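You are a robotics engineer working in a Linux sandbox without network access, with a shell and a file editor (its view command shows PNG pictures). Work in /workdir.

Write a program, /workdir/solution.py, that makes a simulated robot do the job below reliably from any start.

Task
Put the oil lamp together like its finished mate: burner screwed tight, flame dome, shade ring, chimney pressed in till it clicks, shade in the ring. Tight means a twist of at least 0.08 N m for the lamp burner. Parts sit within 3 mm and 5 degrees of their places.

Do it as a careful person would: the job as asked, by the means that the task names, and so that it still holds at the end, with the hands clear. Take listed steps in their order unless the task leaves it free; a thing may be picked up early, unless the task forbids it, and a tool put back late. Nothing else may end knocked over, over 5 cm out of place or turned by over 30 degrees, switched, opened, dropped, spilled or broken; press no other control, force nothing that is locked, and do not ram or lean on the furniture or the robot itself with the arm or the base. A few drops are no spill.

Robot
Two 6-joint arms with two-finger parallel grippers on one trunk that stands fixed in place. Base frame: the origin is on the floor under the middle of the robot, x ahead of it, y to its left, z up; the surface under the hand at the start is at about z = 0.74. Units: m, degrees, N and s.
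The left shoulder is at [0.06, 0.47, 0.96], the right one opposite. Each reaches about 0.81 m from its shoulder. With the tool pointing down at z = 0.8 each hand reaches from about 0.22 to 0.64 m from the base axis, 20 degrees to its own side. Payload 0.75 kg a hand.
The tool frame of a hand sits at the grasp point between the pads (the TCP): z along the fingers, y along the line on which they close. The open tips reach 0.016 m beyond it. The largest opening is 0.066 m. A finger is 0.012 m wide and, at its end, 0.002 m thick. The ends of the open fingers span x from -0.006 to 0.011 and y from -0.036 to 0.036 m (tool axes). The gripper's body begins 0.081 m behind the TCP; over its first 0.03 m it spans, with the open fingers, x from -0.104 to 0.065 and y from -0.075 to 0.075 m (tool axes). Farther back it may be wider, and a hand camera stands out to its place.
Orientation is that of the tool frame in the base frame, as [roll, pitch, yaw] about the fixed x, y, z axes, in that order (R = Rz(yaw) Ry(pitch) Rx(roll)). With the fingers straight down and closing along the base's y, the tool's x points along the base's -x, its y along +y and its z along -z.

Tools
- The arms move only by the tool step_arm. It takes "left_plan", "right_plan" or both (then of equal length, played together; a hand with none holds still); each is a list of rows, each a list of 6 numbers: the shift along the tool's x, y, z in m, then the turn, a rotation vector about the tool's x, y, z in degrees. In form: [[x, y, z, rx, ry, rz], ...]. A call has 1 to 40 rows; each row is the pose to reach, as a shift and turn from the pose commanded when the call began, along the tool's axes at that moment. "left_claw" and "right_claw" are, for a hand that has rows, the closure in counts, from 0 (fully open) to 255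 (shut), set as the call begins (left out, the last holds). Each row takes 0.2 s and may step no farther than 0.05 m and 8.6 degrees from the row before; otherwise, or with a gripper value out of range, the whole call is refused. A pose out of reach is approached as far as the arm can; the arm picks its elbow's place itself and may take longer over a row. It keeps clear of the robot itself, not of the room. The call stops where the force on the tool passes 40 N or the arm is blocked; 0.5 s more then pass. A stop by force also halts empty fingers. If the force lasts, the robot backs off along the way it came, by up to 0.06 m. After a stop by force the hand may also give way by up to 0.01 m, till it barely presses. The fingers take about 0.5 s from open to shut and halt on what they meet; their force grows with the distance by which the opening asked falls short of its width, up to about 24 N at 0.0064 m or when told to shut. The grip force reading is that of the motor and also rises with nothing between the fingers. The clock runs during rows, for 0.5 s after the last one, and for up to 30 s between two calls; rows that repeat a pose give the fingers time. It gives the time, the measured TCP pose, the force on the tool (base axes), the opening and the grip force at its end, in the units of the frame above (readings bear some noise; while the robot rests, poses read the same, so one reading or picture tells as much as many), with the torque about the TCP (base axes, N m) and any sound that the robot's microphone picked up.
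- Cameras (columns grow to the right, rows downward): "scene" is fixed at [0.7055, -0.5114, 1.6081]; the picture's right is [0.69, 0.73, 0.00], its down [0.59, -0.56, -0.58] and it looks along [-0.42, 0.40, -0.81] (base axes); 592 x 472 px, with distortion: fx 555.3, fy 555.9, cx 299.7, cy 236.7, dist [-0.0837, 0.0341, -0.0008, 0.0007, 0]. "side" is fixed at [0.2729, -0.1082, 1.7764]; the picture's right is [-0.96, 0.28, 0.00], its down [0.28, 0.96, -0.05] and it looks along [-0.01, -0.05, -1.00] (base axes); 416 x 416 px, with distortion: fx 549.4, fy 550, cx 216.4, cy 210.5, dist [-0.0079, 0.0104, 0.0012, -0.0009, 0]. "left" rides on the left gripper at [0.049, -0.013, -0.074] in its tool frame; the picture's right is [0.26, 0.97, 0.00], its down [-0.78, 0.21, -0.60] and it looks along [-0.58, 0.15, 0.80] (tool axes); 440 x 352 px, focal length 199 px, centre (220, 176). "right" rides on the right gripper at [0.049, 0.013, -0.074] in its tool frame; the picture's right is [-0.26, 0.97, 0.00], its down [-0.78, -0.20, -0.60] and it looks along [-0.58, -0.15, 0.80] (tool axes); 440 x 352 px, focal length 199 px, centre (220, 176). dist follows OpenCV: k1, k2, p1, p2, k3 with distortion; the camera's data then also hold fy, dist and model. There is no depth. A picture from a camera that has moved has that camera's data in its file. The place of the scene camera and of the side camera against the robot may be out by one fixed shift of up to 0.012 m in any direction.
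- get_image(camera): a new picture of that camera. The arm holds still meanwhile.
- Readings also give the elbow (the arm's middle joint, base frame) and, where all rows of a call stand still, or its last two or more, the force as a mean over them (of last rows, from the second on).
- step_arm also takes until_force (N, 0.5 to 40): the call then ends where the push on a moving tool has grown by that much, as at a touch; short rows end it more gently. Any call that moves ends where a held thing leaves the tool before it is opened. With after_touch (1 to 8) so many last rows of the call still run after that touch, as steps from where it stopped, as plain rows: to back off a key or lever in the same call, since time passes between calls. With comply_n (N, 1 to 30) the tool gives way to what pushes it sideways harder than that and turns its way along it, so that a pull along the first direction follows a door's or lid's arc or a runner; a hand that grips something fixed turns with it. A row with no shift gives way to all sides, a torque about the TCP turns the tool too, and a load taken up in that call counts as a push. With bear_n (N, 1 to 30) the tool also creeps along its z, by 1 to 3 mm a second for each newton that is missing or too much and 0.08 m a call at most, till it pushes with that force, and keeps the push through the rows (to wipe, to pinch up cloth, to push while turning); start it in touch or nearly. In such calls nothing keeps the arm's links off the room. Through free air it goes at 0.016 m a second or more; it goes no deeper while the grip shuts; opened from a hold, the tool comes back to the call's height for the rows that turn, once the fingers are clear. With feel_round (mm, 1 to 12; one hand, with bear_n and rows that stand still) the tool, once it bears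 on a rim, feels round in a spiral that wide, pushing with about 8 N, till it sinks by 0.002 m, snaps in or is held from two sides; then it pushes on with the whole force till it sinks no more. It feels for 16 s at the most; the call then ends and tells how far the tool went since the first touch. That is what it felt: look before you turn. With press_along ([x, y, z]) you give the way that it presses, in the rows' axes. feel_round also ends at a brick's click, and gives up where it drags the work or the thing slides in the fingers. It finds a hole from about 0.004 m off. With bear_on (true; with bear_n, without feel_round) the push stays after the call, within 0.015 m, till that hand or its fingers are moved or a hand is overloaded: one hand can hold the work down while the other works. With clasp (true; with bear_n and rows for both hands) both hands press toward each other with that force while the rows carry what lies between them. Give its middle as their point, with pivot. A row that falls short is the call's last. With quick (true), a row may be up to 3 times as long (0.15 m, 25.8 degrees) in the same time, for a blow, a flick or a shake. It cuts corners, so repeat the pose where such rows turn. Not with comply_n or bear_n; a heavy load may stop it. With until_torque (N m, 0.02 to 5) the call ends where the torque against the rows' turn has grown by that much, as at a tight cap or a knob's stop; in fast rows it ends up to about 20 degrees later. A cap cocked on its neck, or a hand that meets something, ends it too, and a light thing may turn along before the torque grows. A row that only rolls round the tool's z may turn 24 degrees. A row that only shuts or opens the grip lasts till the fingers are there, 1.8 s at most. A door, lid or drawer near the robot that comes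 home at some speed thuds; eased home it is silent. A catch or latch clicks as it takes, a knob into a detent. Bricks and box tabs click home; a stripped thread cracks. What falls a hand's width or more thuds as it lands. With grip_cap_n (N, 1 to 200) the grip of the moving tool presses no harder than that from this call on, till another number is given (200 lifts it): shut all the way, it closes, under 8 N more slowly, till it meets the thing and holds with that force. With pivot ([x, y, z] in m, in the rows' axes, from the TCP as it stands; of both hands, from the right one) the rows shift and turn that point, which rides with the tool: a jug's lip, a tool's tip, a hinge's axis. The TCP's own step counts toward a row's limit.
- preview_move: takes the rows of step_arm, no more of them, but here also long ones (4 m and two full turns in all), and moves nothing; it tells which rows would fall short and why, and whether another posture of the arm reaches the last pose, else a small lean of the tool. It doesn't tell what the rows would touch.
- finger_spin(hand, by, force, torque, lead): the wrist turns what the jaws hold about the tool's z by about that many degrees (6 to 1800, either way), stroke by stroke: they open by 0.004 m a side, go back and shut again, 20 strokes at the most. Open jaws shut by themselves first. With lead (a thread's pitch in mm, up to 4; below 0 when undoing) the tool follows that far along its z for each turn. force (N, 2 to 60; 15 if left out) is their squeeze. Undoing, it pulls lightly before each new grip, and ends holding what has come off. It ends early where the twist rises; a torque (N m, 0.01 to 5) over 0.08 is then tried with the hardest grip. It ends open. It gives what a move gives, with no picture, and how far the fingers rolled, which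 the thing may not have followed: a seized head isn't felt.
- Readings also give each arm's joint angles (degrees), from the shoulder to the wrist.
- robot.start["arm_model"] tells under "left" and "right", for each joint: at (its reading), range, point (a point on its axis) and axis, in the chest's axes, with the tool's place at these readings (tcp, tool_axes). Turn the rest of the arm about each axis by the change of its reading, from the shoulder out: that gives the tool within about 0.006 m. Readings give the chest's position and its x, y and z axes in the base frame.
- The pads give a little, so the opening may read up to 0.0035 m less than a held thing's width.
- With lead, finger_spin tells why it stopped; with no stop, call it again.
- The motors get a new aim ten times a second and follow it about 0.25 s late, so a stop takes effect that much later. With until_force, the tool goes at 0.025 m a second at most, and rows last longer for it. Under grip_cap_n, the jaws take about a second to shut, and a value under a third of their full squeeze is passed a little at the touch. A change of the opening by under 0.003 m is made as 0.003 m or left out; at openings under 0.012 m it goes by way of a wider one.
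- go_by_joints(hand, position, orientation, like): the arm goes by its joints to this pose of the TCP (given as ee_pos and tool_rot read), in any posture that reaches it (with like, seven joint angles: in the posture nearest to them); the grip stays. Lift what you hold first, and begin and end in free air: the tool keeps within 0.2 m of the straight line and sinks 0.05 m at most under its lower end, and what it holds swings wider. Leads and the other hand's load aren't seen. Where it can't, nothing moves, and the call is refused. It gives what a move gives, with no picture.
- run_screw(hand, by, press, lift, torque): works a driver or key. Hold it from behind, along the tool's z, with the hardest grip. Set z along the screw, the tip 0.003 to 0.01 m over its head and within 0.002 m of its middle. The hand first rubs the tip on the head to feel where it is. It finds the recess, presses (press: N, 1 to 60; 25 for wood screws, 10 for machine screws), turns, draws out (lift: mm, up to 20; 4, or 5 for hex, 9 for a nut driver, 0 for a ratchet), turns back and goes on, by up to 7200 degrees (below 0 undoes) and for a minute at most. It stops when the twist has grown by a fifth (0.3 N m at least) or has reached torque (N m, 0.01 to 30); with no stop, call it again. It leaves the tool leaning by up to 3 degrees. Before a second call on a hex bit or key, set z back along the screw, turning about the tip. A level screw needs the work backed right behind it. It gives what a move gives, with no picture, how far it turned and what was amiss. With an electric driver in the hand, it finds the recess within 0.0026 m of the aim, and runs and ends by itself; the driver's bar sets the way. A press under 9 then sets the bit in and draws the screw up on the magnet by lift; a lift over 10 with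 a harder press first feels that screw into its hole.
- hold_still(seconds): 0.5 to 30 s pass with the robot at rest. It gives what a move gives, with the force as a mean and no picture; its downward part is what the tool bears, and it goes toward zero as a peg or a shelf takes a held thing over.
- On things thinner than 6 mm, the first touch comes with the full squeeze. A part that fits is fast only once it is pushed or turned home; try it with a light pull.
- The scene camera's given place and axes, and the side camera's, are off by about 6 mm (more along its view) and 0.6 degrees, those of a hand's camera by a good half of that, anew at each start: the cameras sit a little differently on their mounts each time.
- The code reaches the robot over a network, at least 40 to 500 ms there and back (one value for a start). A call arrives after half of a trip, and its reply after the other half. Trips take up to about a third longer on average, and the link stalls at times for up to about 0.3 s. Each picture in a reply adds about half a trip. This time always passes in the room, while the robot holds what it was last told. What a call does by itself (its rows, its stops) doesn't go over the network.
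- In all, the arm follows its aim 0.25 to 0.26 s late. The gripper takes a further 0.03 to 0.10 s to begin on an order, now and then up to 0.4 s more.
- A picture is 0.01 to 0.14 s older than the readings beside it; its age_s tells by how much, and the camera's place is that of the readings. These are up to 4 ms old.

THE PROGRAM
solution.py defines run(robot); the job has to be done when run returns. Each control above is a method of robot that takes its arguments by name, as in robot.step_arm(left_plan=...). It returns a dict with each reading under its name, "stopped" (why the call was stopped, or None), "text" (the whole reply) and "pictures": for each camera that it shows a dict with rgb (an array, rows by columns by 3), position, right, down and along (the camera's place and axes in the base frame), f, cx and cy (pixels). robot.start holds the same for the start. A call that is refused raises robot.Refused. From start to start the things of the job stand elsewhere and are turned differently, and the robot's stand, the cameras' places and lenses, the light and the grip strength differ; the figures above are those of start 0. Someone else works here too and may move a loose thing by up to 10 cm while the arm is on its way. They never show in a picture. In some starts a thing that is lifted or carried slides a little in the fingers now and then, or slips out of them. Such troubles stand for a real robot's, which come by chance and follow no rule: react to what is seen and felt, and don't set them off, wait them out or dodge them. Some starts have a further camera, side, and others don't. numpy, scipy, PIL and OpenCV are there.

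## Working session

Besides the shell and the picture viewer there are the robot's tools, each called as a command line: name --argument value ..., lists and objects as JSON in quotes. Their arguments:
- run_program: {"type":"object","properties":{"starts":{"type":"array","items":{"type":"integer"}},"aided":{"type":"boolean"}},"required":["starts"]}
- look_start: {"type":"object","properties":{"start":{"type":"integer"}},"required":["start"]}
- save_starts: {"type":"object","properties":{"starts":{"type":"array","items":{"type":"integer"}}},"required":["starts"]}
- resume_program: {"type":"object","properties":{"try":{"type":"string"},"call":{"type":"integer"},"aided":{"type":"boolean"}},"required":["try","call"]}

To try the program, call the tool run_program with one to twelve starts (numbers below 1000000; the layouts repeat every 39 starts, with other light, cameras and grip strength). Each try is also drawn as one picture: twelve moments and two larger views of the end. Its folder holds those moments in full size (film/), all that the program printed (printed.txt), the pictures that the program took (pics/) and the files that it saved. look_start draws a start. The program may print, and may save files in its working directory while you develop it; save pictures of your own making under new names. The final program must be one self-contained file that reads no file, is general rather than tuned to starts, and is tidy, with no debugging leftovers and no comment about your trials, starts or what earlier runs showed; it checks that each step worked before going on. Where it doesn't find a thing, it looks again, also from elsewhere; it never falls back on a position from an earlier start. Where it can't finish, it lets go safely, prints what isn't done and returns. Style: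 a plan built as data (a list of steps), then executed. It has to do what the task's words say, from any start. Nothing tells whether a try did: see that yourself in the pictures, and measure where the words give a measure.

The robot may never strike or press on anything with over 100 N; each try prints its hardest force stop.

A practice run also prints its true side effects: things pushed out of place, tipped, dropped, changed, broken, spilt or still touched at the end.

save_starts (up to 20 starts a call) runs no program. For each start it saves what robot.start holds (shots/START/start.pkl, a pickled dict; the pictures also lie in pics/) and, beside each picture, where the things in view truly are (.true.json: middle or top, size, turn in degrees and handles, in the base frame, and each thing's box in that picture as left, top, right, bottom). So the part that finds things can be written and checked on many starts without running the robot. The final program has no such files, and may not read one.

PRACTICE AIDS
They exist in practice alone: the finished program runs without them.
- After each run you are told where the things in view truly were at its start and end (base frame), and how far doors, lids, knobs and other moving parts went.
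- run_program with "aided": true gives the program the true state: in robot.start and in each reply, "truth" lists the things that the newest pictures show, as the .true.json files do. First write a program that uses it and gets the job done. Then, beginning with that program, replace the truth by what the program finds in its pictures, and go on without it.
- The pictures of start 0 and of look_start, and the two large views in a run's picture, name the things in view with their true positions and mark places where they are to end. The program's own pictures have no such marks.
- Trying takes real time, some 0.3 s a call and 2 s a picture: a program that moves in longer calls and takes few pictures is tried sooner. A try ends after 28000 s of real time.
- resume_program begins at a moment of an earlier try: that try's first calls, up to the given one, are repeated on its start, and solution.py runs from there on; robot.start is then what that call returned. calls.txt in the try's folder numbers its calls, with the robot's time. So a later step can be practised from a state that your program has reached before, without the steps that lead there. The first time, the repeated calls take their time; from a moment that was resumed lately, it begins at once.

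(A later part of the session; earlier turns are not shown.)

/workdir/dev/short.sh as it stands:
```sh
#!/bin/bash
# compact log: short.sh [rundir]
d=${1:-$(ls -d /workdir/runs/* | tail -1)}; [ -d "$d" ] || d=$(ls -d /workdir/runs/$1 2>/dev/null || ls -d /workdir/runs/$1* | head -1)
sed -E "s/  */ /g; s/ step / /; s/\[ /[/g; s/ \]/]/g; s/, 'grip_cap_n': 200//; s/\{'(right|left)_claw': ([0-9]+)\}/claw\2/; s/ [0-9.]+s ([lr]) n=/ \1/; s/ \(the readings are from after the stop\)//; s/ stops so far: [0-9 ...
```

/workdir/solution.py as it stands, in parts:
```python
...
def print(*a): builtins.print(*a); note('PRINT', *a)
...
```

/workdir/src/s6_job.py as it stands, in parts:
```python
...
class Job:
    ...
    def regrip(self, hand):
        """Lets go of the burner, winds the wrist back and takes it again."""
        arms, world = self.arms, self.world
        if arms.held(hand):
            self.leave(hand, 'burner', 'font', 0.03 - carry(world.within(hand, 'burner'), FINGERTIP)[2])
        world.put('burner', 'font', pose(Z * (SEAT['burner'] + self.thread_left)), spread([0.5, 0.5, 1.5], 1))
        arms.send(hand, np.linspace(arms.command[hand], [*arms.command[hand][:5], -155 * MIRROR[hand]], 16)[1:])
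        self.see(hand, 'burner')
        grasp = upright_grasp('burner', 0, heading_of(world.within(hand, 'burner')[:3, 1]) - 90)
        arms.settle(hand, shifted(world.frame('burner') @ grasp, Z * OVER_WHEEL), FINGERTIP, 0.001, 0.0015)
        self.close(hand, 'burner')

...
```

run_program --starts '[125,17,103,102,127,108,120,111]' --aided true

```text
start 125: the program ran to its end; ended at 167 s after 79 calls; force stops 0; side effects: none; picture: runs/058_start125/film.png
truly, at the start (base frame, m): china lamp font middle [0.276, -0.07, 0.788], turned -52.0 degrees; flame dome middle [0.296, -0.169, 0.753], turned -91.0 degrees; shade ring middle [0.43, 0.066, 0.744], turned 109.0 degrees; lamp shade middle [0.297, -0.321, 0.774], turned 139.0 degrees; lamp burner middle [0.424, -0.197, 0.76], turned -24.0 degrees; lamp chimney middle [0.416, -0.089, 0.76], turned 38.0 degrees; new idler wheel middle [0.258, 0.3, 0.745], turned -90.0 degrees; cracked idler wheel middle [0.348, 0.295, 0.745], turned -90.0 degrees; finished oil lamp middle [0.648, -0.07, 0.851], turned -120.0 degrees; green scrap tray middle [0.463, 0.275, 0.751], turned -90.0 degrees
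truly, at the end (base frame, m): china lamp font middle [0.265, -0.07, 0.788], turned -70.0 degrees; flame dome middle [0.296, -0.169, 0.753], turned -91.0 degrees; shade ring middle [0.43, 0.066, 0.744], turned 109.0 degrees; lamp shade middle [0.297, -0.321, 0.774], turned 139.0 degrees; lamp burner middle [0.268, -0.066, 0.849], turned 58.0 degrees; lamp chimney middle [0.44, -0.113, 0.76], turned -40.0 degrees; portable record player middle [0.378, 0.49, 0.796], turned -90.0 degrees; new idler wheel middle [0.258, 0.3, 0.745], turned -90.0 degrees; cracked idler wheel middle [0.348, 0.295, 0.745], turned -90.0 degrees; finished oil lamp middle [0.648, -0.07, 0.851], turned -120.0 degrees; tent card middle [0.628, 0.05, 0.765], turned -90.0 degrees; green scrap tray middle [0.463, 0.275, 0.751], turned -90.0 degrees
The lamp is put together.

start 17: the program ran to its end; ended at 249 s after 115 calls; force stops 0; side effects: none; picture: runs/058_start17/film.png
truly, at the start (base frame, m): china lamp font middle [0.498, -0.167, 0.788], turned 40.0 degrees; flame dome middle [0.362, -0.16, 0.753], turned 81.0 degrees; shade ring middle [0.532, 0.055, 0.744], turned -175.0 degrees; lamp shade middle [0.354, -0.076, 0.774], turned -1.0 degrees; lamp burner middle [0.384, 0.126, 0.76], turned 130.0 degrees; lamp chimney middle [0.361, -0.35, 0.76], turned 120.0 degrees; finished oil lamp middle [0.698, -0.07, 0.851], turned -120.0 degrees; new idler wheel middle [0.308, 0.3, 0.745], turned -90.0 degrees; cracked idler wheel middle [0.398, 0.295, 0.745], turned -90.0 degrees
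truly, at the end (base frame, m): china lamp font middle [0.5, -0.167, 0.788], turned 40.0 degrees; flame dome middle [0.362, -0.16, 0.753], turned 81.0 degrees; shade ring middle [0.532, 0.055, 0.744], turned -175.0 degrees; lamp shade middle [0.354, -0.076, 0.774], turned -1.0 degrees; lamp burner middle [0.495, -0.166, 0.849], turned 172.0 degrees; lamp chimney middle [0.361, -0.35, 0.76], turned 120.0 degrees; finished oil lamp middle [0.698, -0.07, 0.851], turned -120.0 degrees; tent card middle [0.678, 0.05, 0.765], turned -90.0 degrees; portable record player middle [0.428, 0.49, 0.796], turned -90.0 degrees; new idler wheel middle [0.308, 0.3, 0.745], turned -90.0 degrees; cracked idler wheel middle [0.398, 0.295, 0.745], turned -90.0 degrees
The lamp is put together.

start 103: the program ran to its end; ended at 174 s after 81 calls; force stops 0; side effects: none; picture: runs/058_start103/film.png
truly, at the start (base frame, m): china lamp font middle [0.458, -0.07, 0.788], turned 1.0 degrees; flame dome middle [0.408, -0.275, 0.753], turned 177.0 degrees; shade ring middle [0.546, 0.054, 0.744], turned 111.0 degrees; lamp shade middle [0.319, -0.35, 0.774], turned -94.0 degrees; lamp burner middle [0.341, 0.049, 0.76], turned -158.0 degrees; lamp chimney middle [0.273, -0.09, 0.76], turned 110.0 degrees; new idler wheel middle [0.308, 0.3, 0.745], turned -90.0 degrees; cracked idler wheel middle [0.398, 0.295, 0.745], turned -90.0 degrees; green scrap tray middle [0.513, 0.275, 0.751], turned -90.0 degrees; finished oil lamp middle [0.698, -0.07, 0.851], turned -120.0 degrees; tent card middle [0.678, 0.05, 0.765], turned -90.0 degrees
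truly, at the end (base frame, m): china lamp font middle [0.459, -0.075, 0.788], turned -6.0 degrees; flame dome middle [0.408, -0.275, 0.753], turned 177.0 degrees; shade ring middle [0.546, 0.054, 0.744], turned 111.0 degrees; lamp shade middle [0.319, -0.35, 0.774], turned -94.0 degrees; lamp burner middle [0.463, -0.078, 0.849], turned -31.0 degrees; lamp chimney middle [0.273, -0.09, 0.76], turned 110.0 degrees; finished oil lamp middle [0.698, -0.07, 0.851], turned -120.0 degrees; tent card middle [0.678, 0.05, 0.765], turned -90.0 degrees; portable record player middle [0.428, 0.49, 0.796], turned -90.0 degrees; new idler wheel middle [0.308, 0.3, 0.745], turned -90.0 degrees; cracked idler wheel middle [0.398, 0.295, 0.745], turned -90.0 degrees; green scrap tray middle [0.513, 0.275, 0.751], turned -90.0 degrees
The lamp is put together.

start 102: the program ran to its end; ended at 238 s after 111 calls; force stops 0; side effects: none; picture: runs/058_start102/film.png
truly, at the start (base frame, m): china lamp font middle [0.364, -0.155, 0.788], turned 72.0 degrees; flame dome middle [0.63, -0.314, 0.753], turned -106.0 degrees; shade ring middle [0.555, 0.043, 0.744], turned 17.0 degrees; lamp shade middle [0.45, -0.344, 0.774], turned -57.0 degrees; lamp burner middle [0.38, 0.097, 0.76], turned 124.0 degrees; lamp chimney middle [0.535, -0.109, 0.76], turned -19.0 degrees; new idler wheel middle [0.358, 0.3, 0.745], turned -90.0 degrees; cracked idler wheel middle [0.448, 0.295, 0.745], turned -90.0 degrees; green scrap tray middle [0.563, 0.275, 0.751], turned -90.0 degrees
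truly, at the end (base frame, m): china lamp font middle [0.365, -0.158, 0.788], turned 63.0 degrees; flame dome middle [0.63, -0.314, 0.753], turned -106.0 degrees; shade ring middle [0.555, 0.043, 0.744], turned 17.0 degrees; lamp shade middle [0.45, -0.344, 0.774], turned -57.0 degrees; lamp burner middle [0.361, -0.155, 0.849], turned 142.0 degrees; lamp chimney middle [0.535, -0.109, 0.76], turned -19.0 degrees; new idler wheel middle [0.358, 0.3, 0.745], turned -90.0 degrees; portable record player middle [0.478, 0.49, 0.796], turned -90.0 degrees; cracked idler wheel middle [0.448, 0.295, 0.745], turned -90.0 degrees; finished oil lamp middle [0.748, -0.07, 0.851], turned -120.0 degrees; turntable platter middle [0.418, 0.718, 0.76], turned -90.0 degrees; tent card middle [0.728, 0.05, 0.765], turned -90.0 degrees
The lamp is put together.

start 127: the program ran to its end; ended at 192 s after 95 calls; force stops 0; side effects: none; picture: runs/058_start127/film.png
truly, at the start (base frame, m): china lamp font middle [0.385, -0.041, 0.788], turned 100.0 degrees; flame dome middle [0.461, 0.096, 0.753], turned 98.0 degrees; shade ring middle [0.383, 0.219, 0.744], turned 4.0 degrees; lamp shade middle [0.288, -0.203, 0.774], turned -153.0 degrees; lamp burner middle [0.235, 0.042, 0.76], turned 135.0 degrees; lamp chimney middle [0.434, -0.263, 0.76], turned -78.0 degrees; cracked idler wheel middle [0.348, 0.395, 0.745], turned -90.0 degrees; green scrap tray middle [0.463, 0.375, 0.751], turned -90.0 degrees; new idler wheel middle [0.258, 0.4, 0.745], turned -90.0 degrees; tent card middle [0.628, 0.15, 0.765], turned -90.0 degrees; finished oil lamp middle [0.648, 0.03, 0.851], turned -120.0 degrees
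truly, at the end (base frame, m): china lamp font middle [0.384, -0.042, 0.788], turned 97.0 degrees; flame dome middle [0.461, 0.096, 0.753], turned 98.0 degrees; shade ring middle [0.383, 0.219, 0.744], turned 4.0 degrees; lamp shade middle [0.288, -0.203, 0.774], turned -153.0 degrees; lamp burner middle [0.385, -0.037, 0.849], turned 79.0 degrees; lamp chimney middle [0.434, -0.263, 0.76], turned -78.0 degrees; finished oil lamp middle [0.648, 0.03, 0.851], turned -120.0 degrees; new idler wheel middle [0.258, 0.4, 0.745], turned -90.0 degrees; cracked idler wheel middle [0.348, 0.395, 0.745], turned -90.0 degrees; portable record player middle [0.378, 0.59, 0.796], turned -90.0 degrees; tent card middle [0.628, 0.15, 0.765], turned -90.0 degrees; green scrap tray middle [0.463, 0.375, 0.751], turned -90.0 degrees; turntable platter middle [0.318, 0.818, 0.76], turned -90.0 degrees
The lamp is put together.

start 108: the program ran to its end; ended at 188 s after 95 calls; force stops 0; side effects: none; picture: runs/058_start108/film.png
truly, at the start (base frame, m): china lamp font middle [0.446, -0.174, 0.788], turned -148.0 degrees; flame dome middle [0.268, 0.017, 0.753], turned -40.0 degrees; shade ring middle [0.425, -0.013, 0.744], turned 174.0 degrees; lamp shade middle [0.326, -0.319, 0.774], turned 140.0 degrees; lamp burner middle [0.295, 0.123, 0.76], turned 95.0 degrees; lamp chimney middle [0.3, -0.081, 0.76], turned -159.0 degrees; cracked idler wheel middle [0.348, 0.345, 0.745], turned -90.0 degrees; green scrap tray middle [0.463, 0.325, 0.751], turned -90.0 degrees; new idler wheel middle [0.258, 0.35, 0.745], turned -90.0 degrees; finished oil lamp middle [0.648, -0.02, 0.851], turned -120.0 degrees; tent card middle [0.628, 0.1,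 0.765], turned -90.0 degrees
truly, at the end (base frame, m): china lamp font middle [0.443, -0.175, 0.788], turned -150.0 degrees; flame dome middle [0.268, 0.017, 0.753], turned -40.0 degrees; shade ring middle [0.425, -0.013, 0.744], turned 174.0 degrees; lamp shade middle [0.326, -0.319, 0.774], turned 140.0 degrees; lamp burner middle [0.443, -0.17, 0.849], turned 83.0 degrees; lamp chimney middle [0.3, -0.081, 0.76], turned -159.0 degrees; finished oil lamp middle [0.648, -0.02, 0.851], turned -120.0 degrees; new idler wheel middle [0.258, 0.35, 0.745], turned -90.0 degrees; portable record player middle [0.378, 0.54, 0.796], turned -90.0 degrees; cracked idler wheel middle [0.348, 0.345, 0.745], turned -90.0 degrees; tent card middle [0.628, 0.1, 0.765], turned -90.0 degrees; green scrap tray middle [0.463, 0.325, 0.751], turned -90.0 degrees
The lamp is put together.

start 120: the program ran to its end; ended at 193 s after 78 calls; force stops 0; side effects: none; picture: runs/058_start120/film.png
truly, at the start (base frame, m): china lamp font middle [0.401, -0.389, 0.788], turned 178.0 degrees; flame dome middle [0.335, -0.121, 0.753], turned -24.0 degrees; shade ring middle [0.409, 0.076, 0.744], turned -38.0 degrees; lamp shade middle [0.275, -0.385, 0.774], turned -94.0 degrees; lamp burner middle [0.396, -0.275, 0.76], turned 65.0 degrees; lamp chimney middle [0.476, -0.127, 0.76], turned -30.0 degrees; cracked idler wheel middle [0.398, 0.245, 0.745], turned -90.0 degrees; new idler wheel middle [0.308, 0.25, 0.745], turned -90.0 degrees; green scrap tray middle [0.513, 0.225, 0.751], turned -90.0 degrees; finished oil lamp middle [0.698, -0.12, 0.851], turned -120.0 degrees; tent card middle [0.678, 0.0, 0.765], turned -90.0 degrees
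truly, at the end (base frame, m): china lamp font middle [0.4, -0.399, 0.788], turned 175.0 degrees; flame dome middle [0.335, -0.121, 0.753], turned -24.0 degrees; shade ring middle [0.409, 0.076, 0.744], turned -38.0 degrees; lamp shade middle [0.275, -0.385, 0.774], turned -94.0 degrees; lamp burner middle [0.397, -0.402, 0.849], turned -134.0 degrees; lamp chimney middle [0.476, -0.127, 0.76], turned -30.0 degrees; portable record player middle [0.428, 0.44, 0.796], turned -90.0 degrees; new idler wheel middle [0.308, 0.25, 0.745], turned -90.0 degrees; cracked idler wheel middle [0.398, 0.245, 0.745], turned -90.0 degrees; finished oil lamp middle [0.698, -0.12, 0.851], turned -120.0 degrees
The lamp is put together.

start 111: the program ran to its end; ended at 205 s after 104 calls; force stops 0; side effects: none; picture: runs/058_start111/film.png
truly, at the start (base frame, m): china lamp font middle [0.536, -0.161, 0.788], turned -13.0 degrees; flame dome middle [0.432, 0.03, 0.753], turned -173.0 degrees; shade ring middle [0.528, 0.077, 0.744], turned 93.0 degrees; lamp shade middle [0.61, -0.312, 0.774], turned 149.0 degrees; lamp burner middle [0.42, -0.071, 0.76], turned 20.0 degrees; lamp chimney middle [0.649, -0.024, 0.76], turned -36.0 degrees; new idler wheel middle [0.408, 0.25, 0.745], turned -90.0 degrees; cracked idler wheel middle [0.498, 0.245, 0.745], turned -90.0 degrees; green scrap tray middle [0.613, 0.225, 0.751], turned -90.0 degrees; portable record player middle [0.528, 0.44, 0.796], turned -90.0 degrees
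truly, at the end (base frame, m): china lamp font middle [0.444, -0.224, 0.788], turned -23.0 degrees; flame dome middle [0.432, 0.03, 0.753], turned -173.0 degrees; shade ring middle [0.528, 0.077, 0.744], turned 93.0 degrees; lamp shade middle [0.61, -0.312, 0.774], turned 149.0 degrees; lamp burner middle [0.442, -0.219, 0.849], turned 110.0 degrees; lamp chimney middle [0.649, -0.024, 0.76], turned -36.0 degrees; finished oil lamp middle [0.798, -0.12, 0.851], turned -120.0 degrees; portable record player middle [0.528, 0.44, 0.796], turned -90.0 degrees; new idler wheel middle [0.408, 0.25, 0.745], turned -90.0 degrees; tent card middle [0.778, 0.0, 0.765], turned -90.0 degrees; cracked idler wheel middle [0.498, 0.245, 0.745], turned -90.0 degrees
The lamp is put together.
```

```bash
cd /workdir; python3 dev/regrips.py 058; grep -h "stopped in row" runs/058_*/log.txt | sed -E 's/.*(stopped in row [0-9]+[^;]*).*/\1/' | cut -c1-80 | sort | uniq -c; bash dev/short.sh runs/057_start126 | cut -c1-200 | awk '/STEP set the shade ring/,/STEP press/' | grep -vE "^ press" | sed -n '75,120p'
```

```text
058_start102 4/-0.5/+1.6/39 3/-0.7/-0.7/39 1/+1.5/-0.4/39 0/-0.1/+1.0/39
058_start103 3/+0.1/+1.1/39 2/+0.3/+1.6/39 1/+0.6/+1.3/39 0/+0.3/+1.0/39
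058_start108 4/+0.1/+1.4/39 3/-0.1/+1.0/39 2/-0.6/+0.4/39 0/+0.6/+1.6/39
058_start111 4/-0.4/-0.9/39 3/-0.7/+0.2/39 1/+0.2/+0.4/39 0/-0.1/+1.2/39
058_start120 4/-0.4/+1.5/39 3/-0.6/+1.2/39 2/-1.0/+0.6/39 0/-0.1/+0.2/39
058_start125 4/-0.4/+0.8/39 3/-0.6/+0.3/39 1/+0.1/+1.1/39 0/+1.6/+1.8/39
058_start127 4/-0.3/+1.2/39 3/-0.6/-0.4/40 1/+0.4/-0.1/40 0/+0.1/+0.8/40
058_start17 3/+0.2/+0.7/39 2/-0.5/+0.3/40 1/-0.4/-0.0/40
1 8 true 3.8 0.4 err -0.2 0.3 settle 0.9 0.8 miss 0
2 8 true 2.8 0.4 err -0.4 0.3 settle 0.4 0.7 miss 0
3 8 true 1.2 0.4 err 0.1 0.7 settle 0.4 0.5 miss 0
4 7 true 0.0 0.0 err 0.3 0.6 settle 1.1 0.5 miss 0
      2 stopped in row 2 (right hand): the torque grew by the amount asked
      1 stopped in row 29 (right hand): the torque grew by the amount asked
      6 stopped in row 3 (right hand): the torque grew by the amount asked
      1 stopped in row 30 (right hand): the torque grew by the amount asked
      1 stopped in row 5 (right hand): the torque grew by the amount asked
      1 stopped in row 6 (right hand): the torque grew by the amount asked
      2 stopped in row 7 (right hand): the torque grew by the amount asked
      1 stopped in row 8 (right hand): the torque grew by the amount asked
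      1 stopped in row 9 (right hand): the torque grew by the amount asked
#156 look left ri:0.86/0.7/2 fo:1.00/0.2/1 bu:0.87/0.7/1 sh:0.91/0.5/0 do:0.87/0.5/0 ch:0.67/0.4/1 | err fo[-4.1 0.7 0.] do[-5.3 1.2 -0.2]t0.2/0 ri[-4.9 -0.2 0.6]t0.4/0 sh[-4.9 -0.1 0.6] bu[-4.1 0.5 0
#157 l2 [349. -95.1 914.5] g45.2
#158 look left ri:0.84/0.7/0 fo:0.87/0.2/0 bu:0.72/0.4/2 sh:0.89/0.5/0 do:0.90/0.8/1 ch:0.88/0.2/1 | err fo[-4.1 0.7 0.] do[-5.2 1.1 -0.2]t0.2/0 ri[-4.6 0.4 -0.7]t0.7/1 sh[-4.9 0. 0.6] bu[-4.1 0.5 0.8
>> align left ring 0.025
#159 l7 [350.6 -94.2 900.5] g45.2
#160 l5 [351.7 -96.5 906.7] g45.2
#161 l6 [352. -94.3 900.5] g45.2
#162 l5 [352.6 -96.6 907.1] g45.2
#163 l6 [352. -95.2 901.6] g45.2
#164 l5 [350.3 -91.7 896.5] g45.2
#165 l5 [351. -93.6 896.] g45.2
 settle [-0.21 0.76 1.1] [0. 0.11 0.1] q [62. 42. 61. 4. 47. -2.]
#166 look left ri:0.86/0.7/0 fo:0.91/0.2/1 bu:0.84/0.5/3 sh:0.94/0.2/1 do:0.89/0.6/1 ch:0.93/0.2/0 | err fo[-4. 0.6 0.] do[-5.2 1.1 -0.2]t0.3/0 ri[-4.5 0.4 -1.]t0.2/0 sh[-4.9 0.1 0.6] bu[-4.1 0.5 0.8]
>> align left ring 0.015
#167 l5 [351.9 -95.2 890.6] g45.2
#168 l3 [351.4 -94.6 887.3] g45.2
 settle [-0.44 -0.75 1.46] [-0.55 -0.07 -0.25] q [62. 43. 63. 4. 45. -3.]
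#169 look left ri:0.87/0.6/0 fo:0.94/0.3/0 bu:0.85/0.7/2 sh:0.97/0.2/0 do:0.89/0.6/0 | err fo[-4. 0.6 0.] do[-5.1 1.1 -0.2]t0.3/0 ri[-4.3 0. -0.6]t0.6/1 sh[-4.9 0.1 0.6] bu[-4. 0.4 0.8]t0.4/0
MARK offered ring 169
>> sink left ring 0
#170 l7 [352.5 -95.3 874.5] g45.2
 misfit [1.07 -1.31 4.] 0.8
#171 look left fo:0.88/0.3/1 ri:0.85/0.5/0 bu:0.83/0.6/1 sh:0.78/0.3/0 do:0.91/1.0/0 | err fo[-3.9 0.6 0.] do[-5.1 1.1 -0.2]t0.3/0 ri[-4.5 0.5 -0.3]t3.1/3 sh[-5. 0.1 0.6] bu[-3.9 0.4 0.7]t0.4/0
#172 l14 [353. -93.7 871.3] g45.2
#173 l5 [353.4 -94.2 870.6] g45.2
 misfit [0.83 -1.3 0.3] 0.6
>> leave left ring font
#174 l5 [353.1 -93.9 870.4] g45.2
#175 l3 claw15 [350.2 -93.5 868.9] g62.0
#176 l9 [350.9 -95.2 911.5] g62.0
#177 look left fo:0.79/0.1/0 ri:0.84/0.8/0 bu:0.87/0.5/0 sh:0.85/0.5/0 do:0.88/1.0/1 ch:0.91/0.5/1 | err fo[-5.2 -0.2 0.] do[-4.4 0.4 -0.2]t0.4/0 ri[-4.7 -0.1 -0.6]t0.2/0 sh[-5. 0. 0.6] bu[-4.2 0.7 0.
 seat ring [0. 0. 0.]
MARK ring 177
STEP press the chimney in till it clicks
```

```bash
cd /workdir; for d in runs/057_*; do echo == $d; bash dev/short.sh $d | awk '/STEP set the shade ring/,/STEP press/' | awk '/>> align left ring 0.025|>> align right ring 0.025/{p=1} p' | sed -E 's/look (left|right).*(ri\[[^]]*\]t[0-9.]+\/[0-9]+).*/look \2/' | grep -vE "^ press|MARK|STEP" | cut -c1-70 | awk '{printf "%s | ", $0} END{print ""}' | sed -E 's/#[0-9]+ //g; s/ g[0-9.]+//g' | cut -c1-1500; done
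```

```text
== runs/057_start122
>> align left ring 0.025 | l7 [353.5 -55.4 895.6] | l5 [352.7 -56.6 894.1] | l7 [353.4 -55.7 895.2] | l7 [351.3 -56.4 896.1] |  settle [-1.35 0.51 -1.3] [0.05 0.67 0.23] q [61. 41. 61. 2. 58. -3.] | look ri[-1.3 3.2 -0.2]t0.7/1 | l5 [351.2 -56.4 895.7] | l4 [352.6 -57. 895.3] |  settle [-0.48 -0.51 -1.84] [-0.13 0.32 -0.13] q [61. 41. 62. 1. 57. - | look ri[-1. 2.5 -0.1]t0.3/0 | >> align left ring 0.015 | l4 [353.2 -56.3 888.3] | l5 [352.4 -56.8 887.8] |  settle [0.06 -0.06 0.85] [-0.16 0.24 0.44] q [61. 42. 62. 1. 56. -2.] | look ri[-1.2 2.7 -0.6]t0.3/0 | >> sink left ring 0 | l8 [353.6 -57.5 871.7] |  misfit [0.06 -1.59 -0.04] 0.3 | >> leave left ring font | l5 [353.4 -57.2 871.6] | l3 claw15 [353.7 -56.4 871.1] | l9 [352.3 -55. 910.4] | look ri[-0.6 3.4 -0.9]t0.1/0 |  seat ring [0. -0. 0.] | 
== runs/057_start125
>> align left ring 0.025 | l8 [260.6 -71.7 890.6] |  settle [-0.22 0.78 -0.27] [0.3 -0.29 -0.18] q [69. 36. 72. 2. 53. -6. | look ri[-1.1 0.6 0.1]t0.4/0 | >> align left ring 0.015 | l5 [261.1 -71.9 878.5] |  settle [0.29 0.39 -0.98] [0.29 -0.1 -0.07] q [69. 36. 72. 2. 52. -6.] | look ri[-0.6 0.4 -0.5]t0.3/0 | >> sink left ring 0 | l7 [261.2 -73.9 864.3] |  misfit [1. -1.35 -0.61] 0.3 | >> leave left ring font | l5 [261.2 -73.8 864.4] | l3 claw15 [263.3 -73. 864.3] | l9 [264.1 -73.3 906.8] | look ri[-0.6 0.7 -1.1]t0.1/0 |  seat ring [0. -0. 0.] | 
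== runs/057_start126
>> align left ring 0.025 | l8 [350.5 -99.1 895.2] |  settle [-0.26 -0.89 -1.05] [0.04 0.25 0.13] q [63. 52. 42. 1. 67. -1. | look ri[-3.9 -0.3 -0.2]t0.1/0 | >> align left ring 0.015 | l6 [350.8 -99.4 892.3] | l5 [351. -98.5 880.2] | l7 [349.8 -98.5 879.3] | l7 [350.6 -97.9 877.5] | l7 [350.5 -98.9 877.6] | l7 [349.3 -97.9 875.8] | l8 [349.4 -97.5 877.2] | l7 [349.2 -98.1 878.4] | l7 [350.1 -97.5 874.4] | l8 [350.3 -98.9 884.8] |  settle [-0.03 -0.66 -0.27] [0.02 0.16 0.1] q [63. 52. 44. 1. 65. -1.] | look ri[-4. 0.6 0.4]t2.0/4 | l7 [350.4 -96. 877.] | l9 [350.3 -96.9 881.7] | l7 [349.7 -96.1 878.9] | l7 [350.1 -96.1 879.9] | l7 [350.6 -96.1 884.4] |  settle [0.11 1.08 -0.59] [0.29 0.16 0.03] q [63. 49. 49. 1. 61. -1.] | look ri[-4.5 -0.1 -0.]t6.6/7 | l8 [350.7 -94. 882.2] | l7 [350.5 -94. 883.8] | l4 [350.6 -94. 883.9] |  settle [-0.66 0.74 -1.11] [0.22 0.09 -0.1] q [62. 44. 60. 4. 48. -3.] | look ri[-3.6 0.7 0.6]t0.2/0 | l4 [351.6 -95.4 884.7] |  settle [0.47 -0.75 -0.48] [-0.33 -0.12 0.15] q [62. 44. 60. 4. 48. -3 | look ri[-4.7 -0. 0.3]t0.4/0 | >> sink left ring 0 | l7 [353.1 -95.4 876.1] |  misfit [1.77 -1.25 6.3] 1.2 | look ri[-4.3 0.7 -0.1]t1.0/1 | l15 [351.3 -95.1 876.4] | l6 [351.7 -94.1 873.4] |  misfit [0.27 0.49 3.38] 0.4 | l14 [352.1 -96.3 876.4] | l6 [352. -96.1 876.1] |  misfit [1.19 -1.77 6.23] 0.9 | l15 [353.2 -95.4 876.4] | l6 [353.5 -95.7 876.2] |  misfit [2.61 -1.31 6.43] 1.1 | PRINT Trouble when I came to set the shade ring on the burner: the rin | >> reco
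== runs/057_start127
>> align left ring 0.025 | l7 [382.4 -33.7 892.4] |  settle [-0.29 0.37 -0.92] [0.42 0.28 -0.04] q [57. 49. 45. -0. 76. 1. | look ri[5.4 3.5 -1.1]t0.5/0 | >> align left ring 0.015 | l5 [382.7 -33.2 882.3] |  settle [0.07 0.42 -0.73] [0.13 0.16 0.03] q [57. 49. 47. -0. 74. 1.] | look ri[4.9 3.9 -1.2]t0.3/0 | >> sink left ring 0 | l8 [383.2 -33.9 867.] |  misfit [0.41 -0.35 -1.4] 0.2 | >> leave left ring font | l5 [383.1 -33.9 867.1] | l3 claw15 [382.7 -33.2 868.7] | l9 [382.6 -33.2 908.9] | look ri[5.2 4. -1.7]t0.3/0 |  seat ring [0. 0. 0.] | 
== runs/057_start128
>> align right ring 0.025 | r7 [503.5 -333.7 892.6] |  settle [0.03 0.02 1.46] [-0.06 0.2 -0.08] q [18. 16. 103. -2. 41. 6.] | look ri[3.4 6.1 0.4]t0.1/0 | >> align right ring 0.015 | r5 [503.5 -333.7 882.2] |  settle [0.29 0.41 1.46] [-0.03 0.1 0.06] q [18. 17. 104. -2. 39. 6.] | look ri[3.6 6.3 0.3]t0.1/0 | >> sink right ring 0 | r7 [504.4 -334.7 865.3] |  misfit [1.12 1.21 -0.22] 0.4 | >> leave right ring font | r5 [504.4 -334.7 865.3] | r3 claw15 [503. -334.4 864.7] | r9 [501.8 -334.8 907.3] | look ri[3.7 6.6 -0.5]t0.3/0 |  seat ring [0. -0. 0.] | 
== runs/057_start132
>> align left ring 0.025 | l7 [398.6 -84.7 891.9] |  settle [-0.01 -0.1 -1.18] [0.23 0.05 0.18] q [59. 46. 56. -3. 48. 6.] | look ri[1.1 0.4 -1.]t0.4/0 | >> align left ring 0.015 | l5 [397.8 -84.5 882.3] |  settle [-0.23 0.72 -0.63] [0.4 0.11 -0.05] q [59. 46. 57. -3. 47. 6.] | look ri[1.2 -0.4 -0.5]t0.4/0 | >> sink left ring 0 | l8 [399.4 -85.9 866.8] |  misfit [0.71 -1.6 -0.38] 0.3 | >> leave left ring font | l5 [399. -85.6 866.7] | l3 claw15 [398.9 -85.7 866.9] | l9 [398.5 -86. 906.9] | look ri[1.1 -0.2 -1.]t0.2/0 |  seat ring [0. -0. 0.] | 
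```

```bash
cd /workdir; sed -i "s/self.thread_left)), spread(\[0.5, 0.5, 1.5\], 1))/self.thread_left)), spread([0.5, 0.5, 1], 1))/" src/s6_job.py; grep -n thread_left src/s6_job.py; python3 dev/mk.py final; rm -rf src_ctx11; cp -r src src_ctx11; cp solution.py out/solution_v11.py; wc -l solution.py; awk 'length>120' solution.py; grep -nE "open\(|pickle|truth|TODO|debug|print\(" solution.py; python3 -m pyflakes solution.py 2>&1 | head; python3 -c "import solution; print(len(solution.PLAN))"; grep -n "#" solution.py
```

```text
20:        self.views, self.thread_left = [], THREAD
389:        world.put('burner', 'font', pose(Z * (SEAT['burner'] + self.thread_left)), spread([0.5, 0.5, 1], 1))
430:            self.thread_left = THREAD
436:            self.thread_left = max(self.thread_left - PITCH * stroke / 360, 0)
2019 solution.py
1983:                print(f'Trouble when I came to {step.words}: {trouble}.')
2017:            print('Not done: ' + '; '.join(left.words for left in PLAN[number:]) + '.')
2019:    print('The lamp is put together.')
python3.13: No module named pyflakes
9
24:# ---------------------------------------------------------------- geometry
79:# ---------------------------------------------------------------- the arms' build
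89:# Cuts through a finger: z, least x, most x, outer face (mm from the pad).
169:# ---------------------------------------------------------------- shapes
271:# ---------------------------------------------------------------- pictures
469:# ---------------------------------------------------------------- what is known of the room
472:# The leans of its axis at which a thing can rest on the table, and further ones after it has toppled.
475:# The ring's spokes and the stem of the burner's wheel: how many, from and to what radius, at what height,
476:# and how far the prongs that may hide them stand above the part's shape.
478:# How far behind the fingertips the pads pinch the parts that may swivel between them.
959:# ---------------------------------------------------------------- moving
1035:    # The joints stop short of their command, by more where they lift the arm.
1182:    # Keeping clear of things.
1221:# ---------------------------------------------------------------- choosing hands, grasps and places
1226:    height: float           # on its axis, at which the fingers take it
1227:    gaps: tuple             # the least and the most that the opening reads with the part in it
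1228:    opening: float          # of the fingers as they go round it
1229:    leans: tuple = ()       # of the tool against its axis as it goes onto the lamp, the best first
1230:    rises: tuple = ()       # above its seat, at which it is lined up with the lamp
1231:    waists: tuple = ()      # where on its axis it is taken when it lies, the best first
1232:    bend: float = 0.0       # that the elbow needs under its weight, or the force reading stops the arm
1233:    depth: float = 0.0      # behind the fingertips, at which the pads meet it if it is held by a thin flange
1475:# ---------------------------------------------------------------- the job
1494:    # Looking.
1587:    # Taking and leaving.
1744:    # At the lamp.
1868:    # The steps.
1951:    # When something goes wrong.
```

run_program --starts '[136,137,138,139,140,141,142,143,144,145,146,147]'

```text
start 136: the program ran to its end; ended at 563 s after 284 calls; force stops 0; side effects: none; picture: runs/059_start136/film.png
truly, at the start (base frame, m): china lamp font middle [0.416, 0.055, 0.788], turned -161.0 degrees; flame dome middle [0.577, -0.022, 0.753], turned -150.0 degrees; shade ring middle [0.567, 0.086, 0.744], turned 78.0 degrees; lamp shade middle [0.572, -0.341, 0.774], turned -104.0 degrees; lamp burner middle [0.459, -0.097, 0.76], turned -26.0 degrees; lamp chimney middle [0.584, -0.146, 0.76], turned 55.0 degrees; new idler wheel middle [0.408, 0.3, 0.745], turned -90.0 degrees; cracked idler wheel middle [0.498, 0.295, 0.745], turned -90.0 degrees
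truly, at the end (base frame, m): china lamp font middle [0.344, 0.014, 0.788], turned -171.0 degrees; flame dome middle [0.345, 0.014, 0.868], turned -136.0 degrees; shade ring middle [0.345, 0.014, 0.853], turned 59.0 degrees; lamp shade middle [0.346, 0.015, 0.885], turned -61.0 degrees; lamp burner middle [0.339, 0.014, 0.849], turned 176.0 degrees; lamp chimney middle [0.344, 0.014, 0.908], turned -106.0 degrees; new idler wheel middle [0.408, 0.3, 0.745], turned -90.0 degrees; portable record player middle [0.528, 0.49, 0.796], turned -90.0 degrees; cracked idler wheel middle [0.498, 0.295, 0.745], turned -90.0 degrees; turntable platter middle [0.468, 0.718, 0.76], turned -90.0 degrees
The lamp is put together.

start 137: the program ran to its end; ended at 511 s after 244 calls; force stops 0; side effects: none; picture: runs/059_start137/film.png
truly, at the start (base frame, m): china lamp font middle [0.417, -0.06, 0.788], turned -17.0 degrees; flame dome middle [0.36, 0.089, 0.753], turned 158.0 degrees; shade ring middle [0.491, 0.125, 0.744], turned 29.0 degrees; lamp shade middle [0.29, -0.323, 0.774], turned 82.0 degrees; lamp burner middle [0.311, -0.161, 0.76], turned 147.0 degrees; lamp chimney middle [0.451, -0.211, 0.76], turned -125.0 degrees; finished oil lamp middle [0.648, -0.02, 0.851], turned -120.0 degrees; cracked idler wheel middle [0.348, 0.345, 0.745], turned -90.0 degrees; green scrap tray middle [0.463, 0.325, 0.751], turned -90.0 degrees; new idler wheel middle [0.258, 0.35, 0.745], turned -90.0 degrees; tent card middle [0.628, 0.1, 0.765], turned -90.0 degrees
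truly, at the end (base frame, m): china lamp font middle [0.42, -0.061, 0.788], turned -11.0 degrees; flame dome middle [0.421, -0.061, 0.868], turned 109.0 degrees; shade ring middle [0.42, -0.061, 0.853], turned 0.0 degrees; lamp shade middle [0.42, -0.059, 0.885], turned 45.0 degrees; lamp burner middle [0.418, -0.065, 0.849], turned -115.0 degrees; lamp chimney middle [0.42, -0.061, 0.908], turned -108.0 degrees; portable record player middle [0.378, 0.54, 0.796], turned -90.0 degrees; new idler wheel middle [0.258, 0.35, 0.745], turned -90.0 degrees; cracked idler wheel middle [0.348, 0.345, 0.745], turned -90.0 degrees; green scrap tray middle [0.463, 0.325, 0.751], turned -90.0 degrees; turntable platter middle [0.318, 0.768, 0.76], turned -90.0 degrees
The lamp is put together.

start 138: the program ran to its end; ended at 586 s after 309 calls; force stops 0; side effects: none; picture: runs/059_start138/film.png
truly, at the start (base frame, m): china lamp font middle [0.462, -0.148, 0.788], turned -120.0 degrees; flame dome middle [0.585, -0.14, 0.753], turned -48.0 degrees; shade ring middle [0.521, 0.197, 0.744], turned 28.0 degrees; lamp shade middle [0.311, -0.057, 0.774], turned 84.0 degrees; lamp burner middle [0.438, 0.077, 0.76], turned -164.0 degrees; lamp chimney middle [0.323, 0.086, 0.76], turned 99.0 degrees; new idler wheel middle [0.308, 0.4, 0.745], turned -90.0 degrees; cracked idler wheel middle [0.398, 0.395, 0.745], turned -90.0 degrees; green scrap tray middle [0.513, 0.375, 0.751], turned -90.0 degrees; finished oil lamp middle [0.698, 0.03, 0.851], turned -120.0 degrees; tent card middle [0.678, 0.15, 0.765], turned -90.0 degrees
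truly, at the end (base frame, m): china lamp font middle [0.462, -0.155, 0.788], turned -123.0 degrees; flame dome middle [0.463, -0.154, 0.868], turned -82.0 degrees; shade ring middle [0.462, -0.155, 0.853], turned 42.0 degrees; lamp shade middle [0.461, -0.154, 0.885], turned 58.0 degrees; lamp burner middle [0.467, -0.157, 0.849], turned -24.0 degrees; lamp chimney middle [0.462, -0.155, 0.908], turned 86.0 degrees; new idler wheel middle [0.308, 0.4, 0.745], turned -90.0 degrees; cracked idler wheel middle [0.398, 0.395, 0.745], turned -90.0 degrees; portable record player middle [0.428, 0.59, 0.796], turned -90.0 degrees; green scrap tray middle [0.513, 0.375, 0.751], turned -90.0 degrees
Trouble when I came to set the shade in the ring: the shade is not between the fingers.
The lamp is put together.

start 139: the program ran to its end; ended at 398 s after 209 calls; force stops 0; side effects: none; picture: runs/059_start139/film.png
truly, at the start (base frame, m): china lamp font middle [0.427, -0.061, 0.788], turned 161.0 degrees; flame dome middle [0.319, -0.032, 0.753], turned 31.0 degrees; shade ring middle [0.313, 0.102, 0.744], turned -171.0 degrees; lamp shade middle [0.275, -0.33, 0.774], turned 84.0 degrees; lamp burner middle [0.313, -0.148, 0.76], turned 152.0 degrees; lamp chimney middle [0.393, -0.227, 0.76], turned -96.0 degrees; finished oil lamp middle [0.648, -0.07, 0.851], turned -120.0 degrees; new idler wheel middle [0.258, 0.3, 0.745], turned -90.0 degrees; cracked idler wheel middle [0.348, 0.295, 0.745], turned -90.0 degrees; green scrap tray middle [0.463, 0.275, 0.751], turned -90.0 degrees
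truly, at the end (base frame, m): china lamp font middle [0.432, -0.063, 0.788], turned 168.0 degrees; flame dome middle [0.432, -0.063, 0.868], turned 17.0 degrees; shade ring middle [0.432, -0.063, 0.853], turned 163.0 degrees; lamp shade middle [0.433, -0.062, 0.885], turned 43.0 degrees; lamp chimney middle [0.432, -0.063, 0.908], turned -121.0 degrees; portable record player middle [0.378, 0.49, 0.796], turned -90.0 degrees; new idler wheel middle [0.258, 0.3, 0.745], turned -90.0 degrees; cracked idler wheel middle [0.348, 0.295, 0.745], turned -90.0 degrees; green scrap tray middle [0.463, 0.275, 0.751], turned -90.0 degrees
The lamp is put together.

start 140: the program ran to its end; ended at 532 s after 284 calls; force stops 1, the hardest at 40 N; side effects: none; picture: runs/059_start140/film.png
truly, at the start (base frame, m): china lamp font middle [0.372, 0.054, 0.788], turned 82.0 degrees; flame dome middle [0.37, -0.266, 0.753], turned 138.0 degrees; shade ring middle [0.519, 0.028, 0.744], turned 45.0 degrees; lamp shade middle [0.448, -0.138, 0.774], turned -128.0 degrees; lamp burner middle [0.599, -0.19, 0.76], turned -179.0 degrees; lamp chimney middle [0.519, -0.284, 0.76], turned -76.0 degrees; new idler wheel middle [0.308, 0.3, 0.745], turned -90.0 degrees; cracked idler wheel middle [0.398, 0.295, 0.745], turned -90.0 degrees; green scrap tray middle [0.513, 0.275, 0.751], turned -90.0 degrees; tent card middle [0.678, 0.05, 0.765], turned -90.0 degrees; portable record player middle [0.428, 0.49, 0.796], turned -90.0 degrees; finished oil lamp middle [0.698, -0.07, 0.851], turned -120.0 degrees
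truly, at the end (base frame, m): china lamp font middle [0.368, 0.054, 0.788], turned 75.0 degrees; flame dome middle [0.368, 0.054, 0.868], turned 104.0 degrees; shade ring middle [0.368, 0.054, 0.853], turned 118.0 degrees; lamp shade middle [0.369, 0.054, 0.885], turned -142.0 degrees; lamp burner middle [0.37, 0.05, 0.849], turned -66.0 degrees; lamp chimney middle [0.368, 0.054, 0.908], turned -110.0 degrees; portable record player middle [0.428, 0.49, 0.796], turned -90.0 degrees; new idler wheel middle [0.308, 0.3, 0.745], turned -90.0 degrees; cracked idler wheel middle [0.398, 0.295, 0.745], turned -90.0 degrees; turntable platter middle [0.368, 0.718, 0.76], turned -90.0 degrees; green scrap tray middle [0.513, 0.275, 0.751], turned -90.0 degrees
Trouble when I came to find the parts: the right arm was stopped: stopped (right hand): the force on the tool passed its limit at 40 N (the readings are from after the stop); the commanded pose is now the measured one.
The lamp is put together.

start 141: the program ran to its end; ended at 647 s after 341 calls; force stops 0; side effects: none; picture: runs/059_start141/film.png
truly, at the start (base frame, m): china lamp font middle [0.364, -0.155, 0.788], turned 72.0 degrees; flame dome middle [0.63, -0.314, 0.753], turned -106.0 degrees; shade ring middle [0.555, 0.043, 0.744], turned 17.0 degrees; lamp shade middle [0.45, -0.344, 0.774], turned -57.0 degrees; lamp burner middle [0.38, 0.097, 0.76], turned 124.0 degrees; lamp chimney middle [0.535, -0.109, 0.76], turned -19.0 degrees; new idler wheel middle [0.358, 0.3, 0.745], turned -90.0 degrees; cracked idler wheel middle [0.448, 0.295, 0.745], turned -90.0 degrees; green scrap tray middle [0.563, 0.275, 0.751], turned -90.0 degrees
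truly, at the end (base frame, m): china lamp font middle [0.362, -0.159, 0.788], turned 68.0 degrees; flame dome middle [0.362, -0.16, 0.868], turned -91.0 degrees; shade ring middle [0.361, -0.159, 0.853], turned -84.0 degrees; lamp shade middle [0.362, -0.159, 0.885], turned -2.0 degrees; lamp burner middle [0.358, -0.156, 0.849], turned 134.0 degrees; lamp chimney middle [0.362, -0.159, 0.908], turned -67.0 degrees; new idler wheel middle [0.358, 0.3, 0.745], turned -90.0 degrees; portable record player middle [0.478, 0.49, 0.796], turned -90.0 degrees; cracked idler wheel middle [0.448, 0.295, 0.745], turned -90.0 degrees
Trouble when I came to set the shade in the ring: the shade is not between the fingers.
The lamp is put together.

start 142: the program ran to its end; ended at 556 s after 252 calls; force stops 0; side effects: none; picture: runs/059_start142/film.png
truly, at the start (base frame, m): china lamp font middle [0.458, -0.07, 0.788], turned 1.0 degrees; flame dome middle [0.408, -0.275, 0.753], turned 177.0 degrees; shade ring middle [0.546, 0.054, 0.744], turned 111.0 degrees; lamp shade middle [0.319, -0.35, 0.774], turned -94.0 degrees; lamp burner middle [0.341, 0.049, 0.76], turned -158.0 degrees; lamp chimney middle [0.273, -0.09, 0.76], turned 110.0 degrees; new idler wheel middle [0.308, 0.3, 0.745], turned -90.0 degrees; cracked idler wheel middle [0.398, 0.295, 0.745], turned -90.0 degrees; green scrap tray middle [0.513, 0.275, 0.751], turned -90.0 degrees; portable record player middle [0.428, 0.49, 0.796], turned -90.0 degrees; tent card middle [0.678, 0.05, 0.765], turned -90.0 degrees
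truly, at the end (base frame, m): china lamp font middle [0.462, -0.082, 0.788], turned -17.0 degrees; flame dome middle [0.463, -0.082, 0.868], turned 58.0 degrees; shade ring middle [0.462, -0.082, 0.853], turned 122.0 degrees; lamp shade middle [0.462, -0.08, 0.885], turned -24.0 degrees; lamp burner middle [0.457, -0.082, 0.849], turned -180.0 degrees; lamp chimney middle [0.462, -0.082, 0.908], turned -54.0 degrees; portable record player middle [0.428, 0.49, 0.796], turned -90.0 degrees; new idler wheel middle [0.308, 0.3, 0.745], turned -90.0 degrees; cracked idler wheel middle [0.398, 0.295, 0.745], turned -90.0 degrees; green scrap tray middle [0.513, 0.275, 0.751], turned -90.0 degrees
Trouble when I came to clear the hands and check the lamp: the shade is not where it was.
The lamp is put together.

start 143: the program ran to its end; ended at 510 s after 284 calls; force stops 0; side effects: none; picture: runs/059_start143/film.png
truly, at the start (base frame, m): china lamp font middle [0.301, -0.06, 0.788], turned 67.0 degrees; flame dome middle [0.435, -0.033, 0.753], turned -13.0 degrees; shade ring middle [0.543, 0.04, 0.744], turned -61.0 degrees; lamp shade middle [0.417, -0.22, 0.774], turned 30.0 degrees; lamp burner middle [0.544, -0.168, 0.76], turned 66.0 degrees; lamp chimney middle [0.301, -0.396, 0.76], turned -124.0 degrees; new idler wheel middle [0.308, 0.3, 0.745], turned -90.0 degrees; cracked idler wheel middle [0.398, 0.295, 0.745], turned -90.0 degrees; green scrap tray middle [0.513, 0.275, 0.751], turned -90.0 degrees
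truly, at the end (base frame, m): china lamp font middle [0.297, -0.066, 0.788], turned 53.0 degrees; flame dome middle [0.297, -0.066, 0.868], turned -14.0 degrees; shade ring middle [0.297, -0.065, 0.853], turned -79.0 degrees; lamp shade middle [0.297, -0.065, 0.885], turned 49.0 degrees; lamp burner middle [0.295, -0.062, 0.849], turned 119.0 degrees; lamp chimney middle [0.297, -0.066, 0.908], turned -62.0 degrees; portable record player middle [0.428, 0.49, 0.796], turned -90.0 degrees; new idler wheel middle [0.308, 0.3, 0.745], turned -90.0 degrees; cracked idler wheel middle [0.398, 0.295, 0.745], turned -90.0 degrees; green scrap tray middle [0.513, 0.275, 0.751], turned -90.0 degrees
Trouble when I came to set the shade in the ring: the shade is not between the fingers.
The lamp is put together.

start 144: the program ran to its end; ended at 585 s after 288 calls; force stops 0; side effects: none; picture: runs/059_start144/film.png
truly, at the start (base frame, m): china lamp font middle [0.407, -0.128, 0.788], turned -176.0 degrees; flame dome middle [0.596, -0.079, 0.753], turned 13.0 degrees; shade ring middle [0.519, 0.125, 0.744], turned 150.0 degrees; lamp shade middle [0.393, -0.254, 0.774], turned -159.0 degrees; lamp burner middle [0.548, 0.001, 0.76], turned -134.0 degrees; lamp chimney middle [0.4, -0.023, 0.76], turned 22.0 degrees; new idler wheel middle [0.358, 0.35, 0.745], turned -90.0 degrees; cracked idler wheel middle [0.448, 0.345, 0.745], turned -90.0 degrees
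truly, at the end (base frame, m): china lamp font middle [0.407, -0.137, 0.788], turned 165.0 degrees; flame dome middle [0.407, -0.137, 0.868], turned -6.0 degrees; shade ring middle [0.407, -0.138, 0.853], turned 111.0 degrees; lamp shade middle [0.407, -0.137, 0.885], turned -177.0 degrees; lamp burner middle [0.409, -0.142, 0.849], turned -73.0 degrees; lamp chimney middle [0.407, -0.137, 0.908], turned -177.0 degrees; new idler wheel middle [0.358, 0.35, 0.745], turned -90.0 degrees; portable record player middle [0.478, 0.54, 0.796], turned -90.0 degrees; cracked idler wheel middle [0.448, 0.345, 0.745], turned -90.0 degrees
Trouble when I came to press the chimney in till it clicks: the chimney is not between the fingers.
The lamp is put together.

start 145: the program ran to its end; ended at 431 s after 237 calls; force stops 0; side effects: none; picture: runs/059_start145/film.png
truly, at the start (base frame, m): china lamp font middle [0.462, -0.176, 0.788], turned 166.0 degrees; flame dome middle [0.48, -0.293, 0.753], turned -133.0 degrees; shade ring middle [0.394, 0.033, 0.744], turned -147.0 degrees; lamp shade middle [0.378, -0.37, 0.774], turned -74.0 degrees; lamp burner middle [0.263, -0.143, 0.76], turned -2.0 degrees; lamp chimney middle [0.258, -0.227, 0.76], turned -19.0 degrees; cracked idler wheel middle [0.398, 0.195, 0.745], turned -90.0 degrees; new idler wheel middle [0.308, 0.2, 0.745], turned -90.0 degrees; green scrap tray middle [0.513, 0.175, 0.751], turned -90.0 degrees; finished oil lamp middle [0.698, -0.17, 0.851], turned -120.0 degrees; tent card middle [0.678, -0.05, 0.765], turned -90.0 degrees; portable record player middle [0.428, 0.39, 0.796], turned -90.0 degrees
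truly, at the end (base frame, m): china lamp font middle [0.462, -0.178, 0.788], turned 166.0 degrees; flame dome middle [0.462, -0.179, 0.868], turned 122.0 degrees; shade ring middle [0.462, -0.177, 0.853], turned -152.0 degrees; lamp shade middle [0.462, -0.177, 0.885], turned -92.0 degrees; lamp burner middle [0.466, -0.175, 0.849], turned 36.0 degrees; lamp chimney middle [0.462, -0.178, 0.908], turned -23.0 degrees; turntable platter middle [0.368, 0.618, 0.76], turned -90.0 degrees; portable record player middle [0.428, 0.39, 0.796], turned -90.0 degrees; new idler wheel middle [0.308, 0.2, 0.745], turned -90.0 degrees; cracked idler wheel middle [0.398, 0.195, 0.745], turned -90.0 degrees
The lamp is put together.

start 146: the program ran to its end; ended at 492 s after 245 calls; force stops 0; side effects: none; picture: runs/059_start146/film.png
truly, at the start (base frame, m): china lamp font middle [0.561, -0.28, 0.788], turned -20.0 degrees; flame dome middle [0.333, -0.475, 0.753], turned -147.0 degrees; shade ring middle [0.557, -0.033, 0.744], turned 125.0 degrees; lamp shade middle [0.398, -0.287, 0.774], turned -65.0 degrees; lamp burner middle [0.408, -0.152, 0.76], turned -73.0 degrees; lamp chimney middle [0.465, -0.447, 0.76], turned -88.0 degrees; new idler wheel middle [0.358, 0.2, 0.745], turned -90.0 degrees; cracked idler wheel middle [0.448, 0.195, 0.745], turned -90.0 degrees; green scrap tray middle [0.563, 0.175, 0.751], turned -90.0 degrees; tent card middle [0.728, -0.05, 0.765], turned -90.0 degrees
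truly, at the end (base frame, m): china lamp font middle [0.562, -0.29, 0.788], turned -26.0 degrees; flame dome middle [0.562, -0.29, 0.868], turned 124.0 degrees; shade ring middle [0.562, -0.29, 0.853], turned 90.0 degrees; lamp shade middle [0.563, -0.29, 0.885], turned -33.0 degrees; lamp burner middle [0.566, -0.287, 0.849], turned 32.0 degrees; lamp chimney middle [0.562, -0.29, 0.908], turned -162.0 degrees; turntable platter middle [0.418, 0.618, 0.76], turned -90.0 degrees; portable record player middle [0.478, 0.39, 0.796], turned -90.0 degrees; new idler wheel middle [0.358, 0.2, 0.745], turned -90.0 degrees; cracked idler wheel middle [0.448, 0.195, 0.745], turned -90.0 degrees
The lamp is put together.

start 147: the program ran to its end; ended at 489 s after 296 calls; force stops 0; side effects: none; picture: runs/059_start147/film.png
truly, at the start (base frame, m): china lamp font middle [0.446, -0.174, 0.788], turned -148.0 degrees; flame dome middle [0.268, 0.017, 0.753], turned -40.0 degrees; shade ring middle [0.425, -0.013, 0.744], turned 174.0 degrees; lamp shade middle [0.326, -0.319, 0.774], turned 140.0 degrees; lamp burner middle [0.295, 0.123, 0.76], turned 95.0 degrees; lamp chimney middle [0.3, -0.081, 0.76], turned -159.0 degrees; finished oil lamp middle [0.648, -0.02, 0.851], turned -120.0 degrees; new idler wheel middle [0.258, 0.35, 0.745], turned -90.0 degrees
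truly, at the end (base frame, m): china lamp font middle [0.442, -0.177, 0.788], turned -158.0 degrees; flame dome middle [0.442, -0.177, 0.868], turned -120.0 degrees; shade ring middle [0.442, -0.177, 0.853], turned 166.0 degrees; lamp shade middle [0.443, -0.177, 0.885], turned 115.0 degrees; lamp burner middle [0.438, -0.174, 0.849], turned 140.0 degrees; lamp chimney middle [0.442, -0.177, 0.908], turned -7.0 degrees; new idler wheel middle [0.258, 0.35, 0.745], turned -90.0 degrees; portable record player middle [0.378, 0.54, 0.796], turned -90.0 degrees; cracked idler wheel middle [0.348, 0.345, 0.745], turned -90.0 degrees; green scrap tray middle [0.463, 0.325, 0.751], turned -90.0 degrees
The lamp is put together.
```

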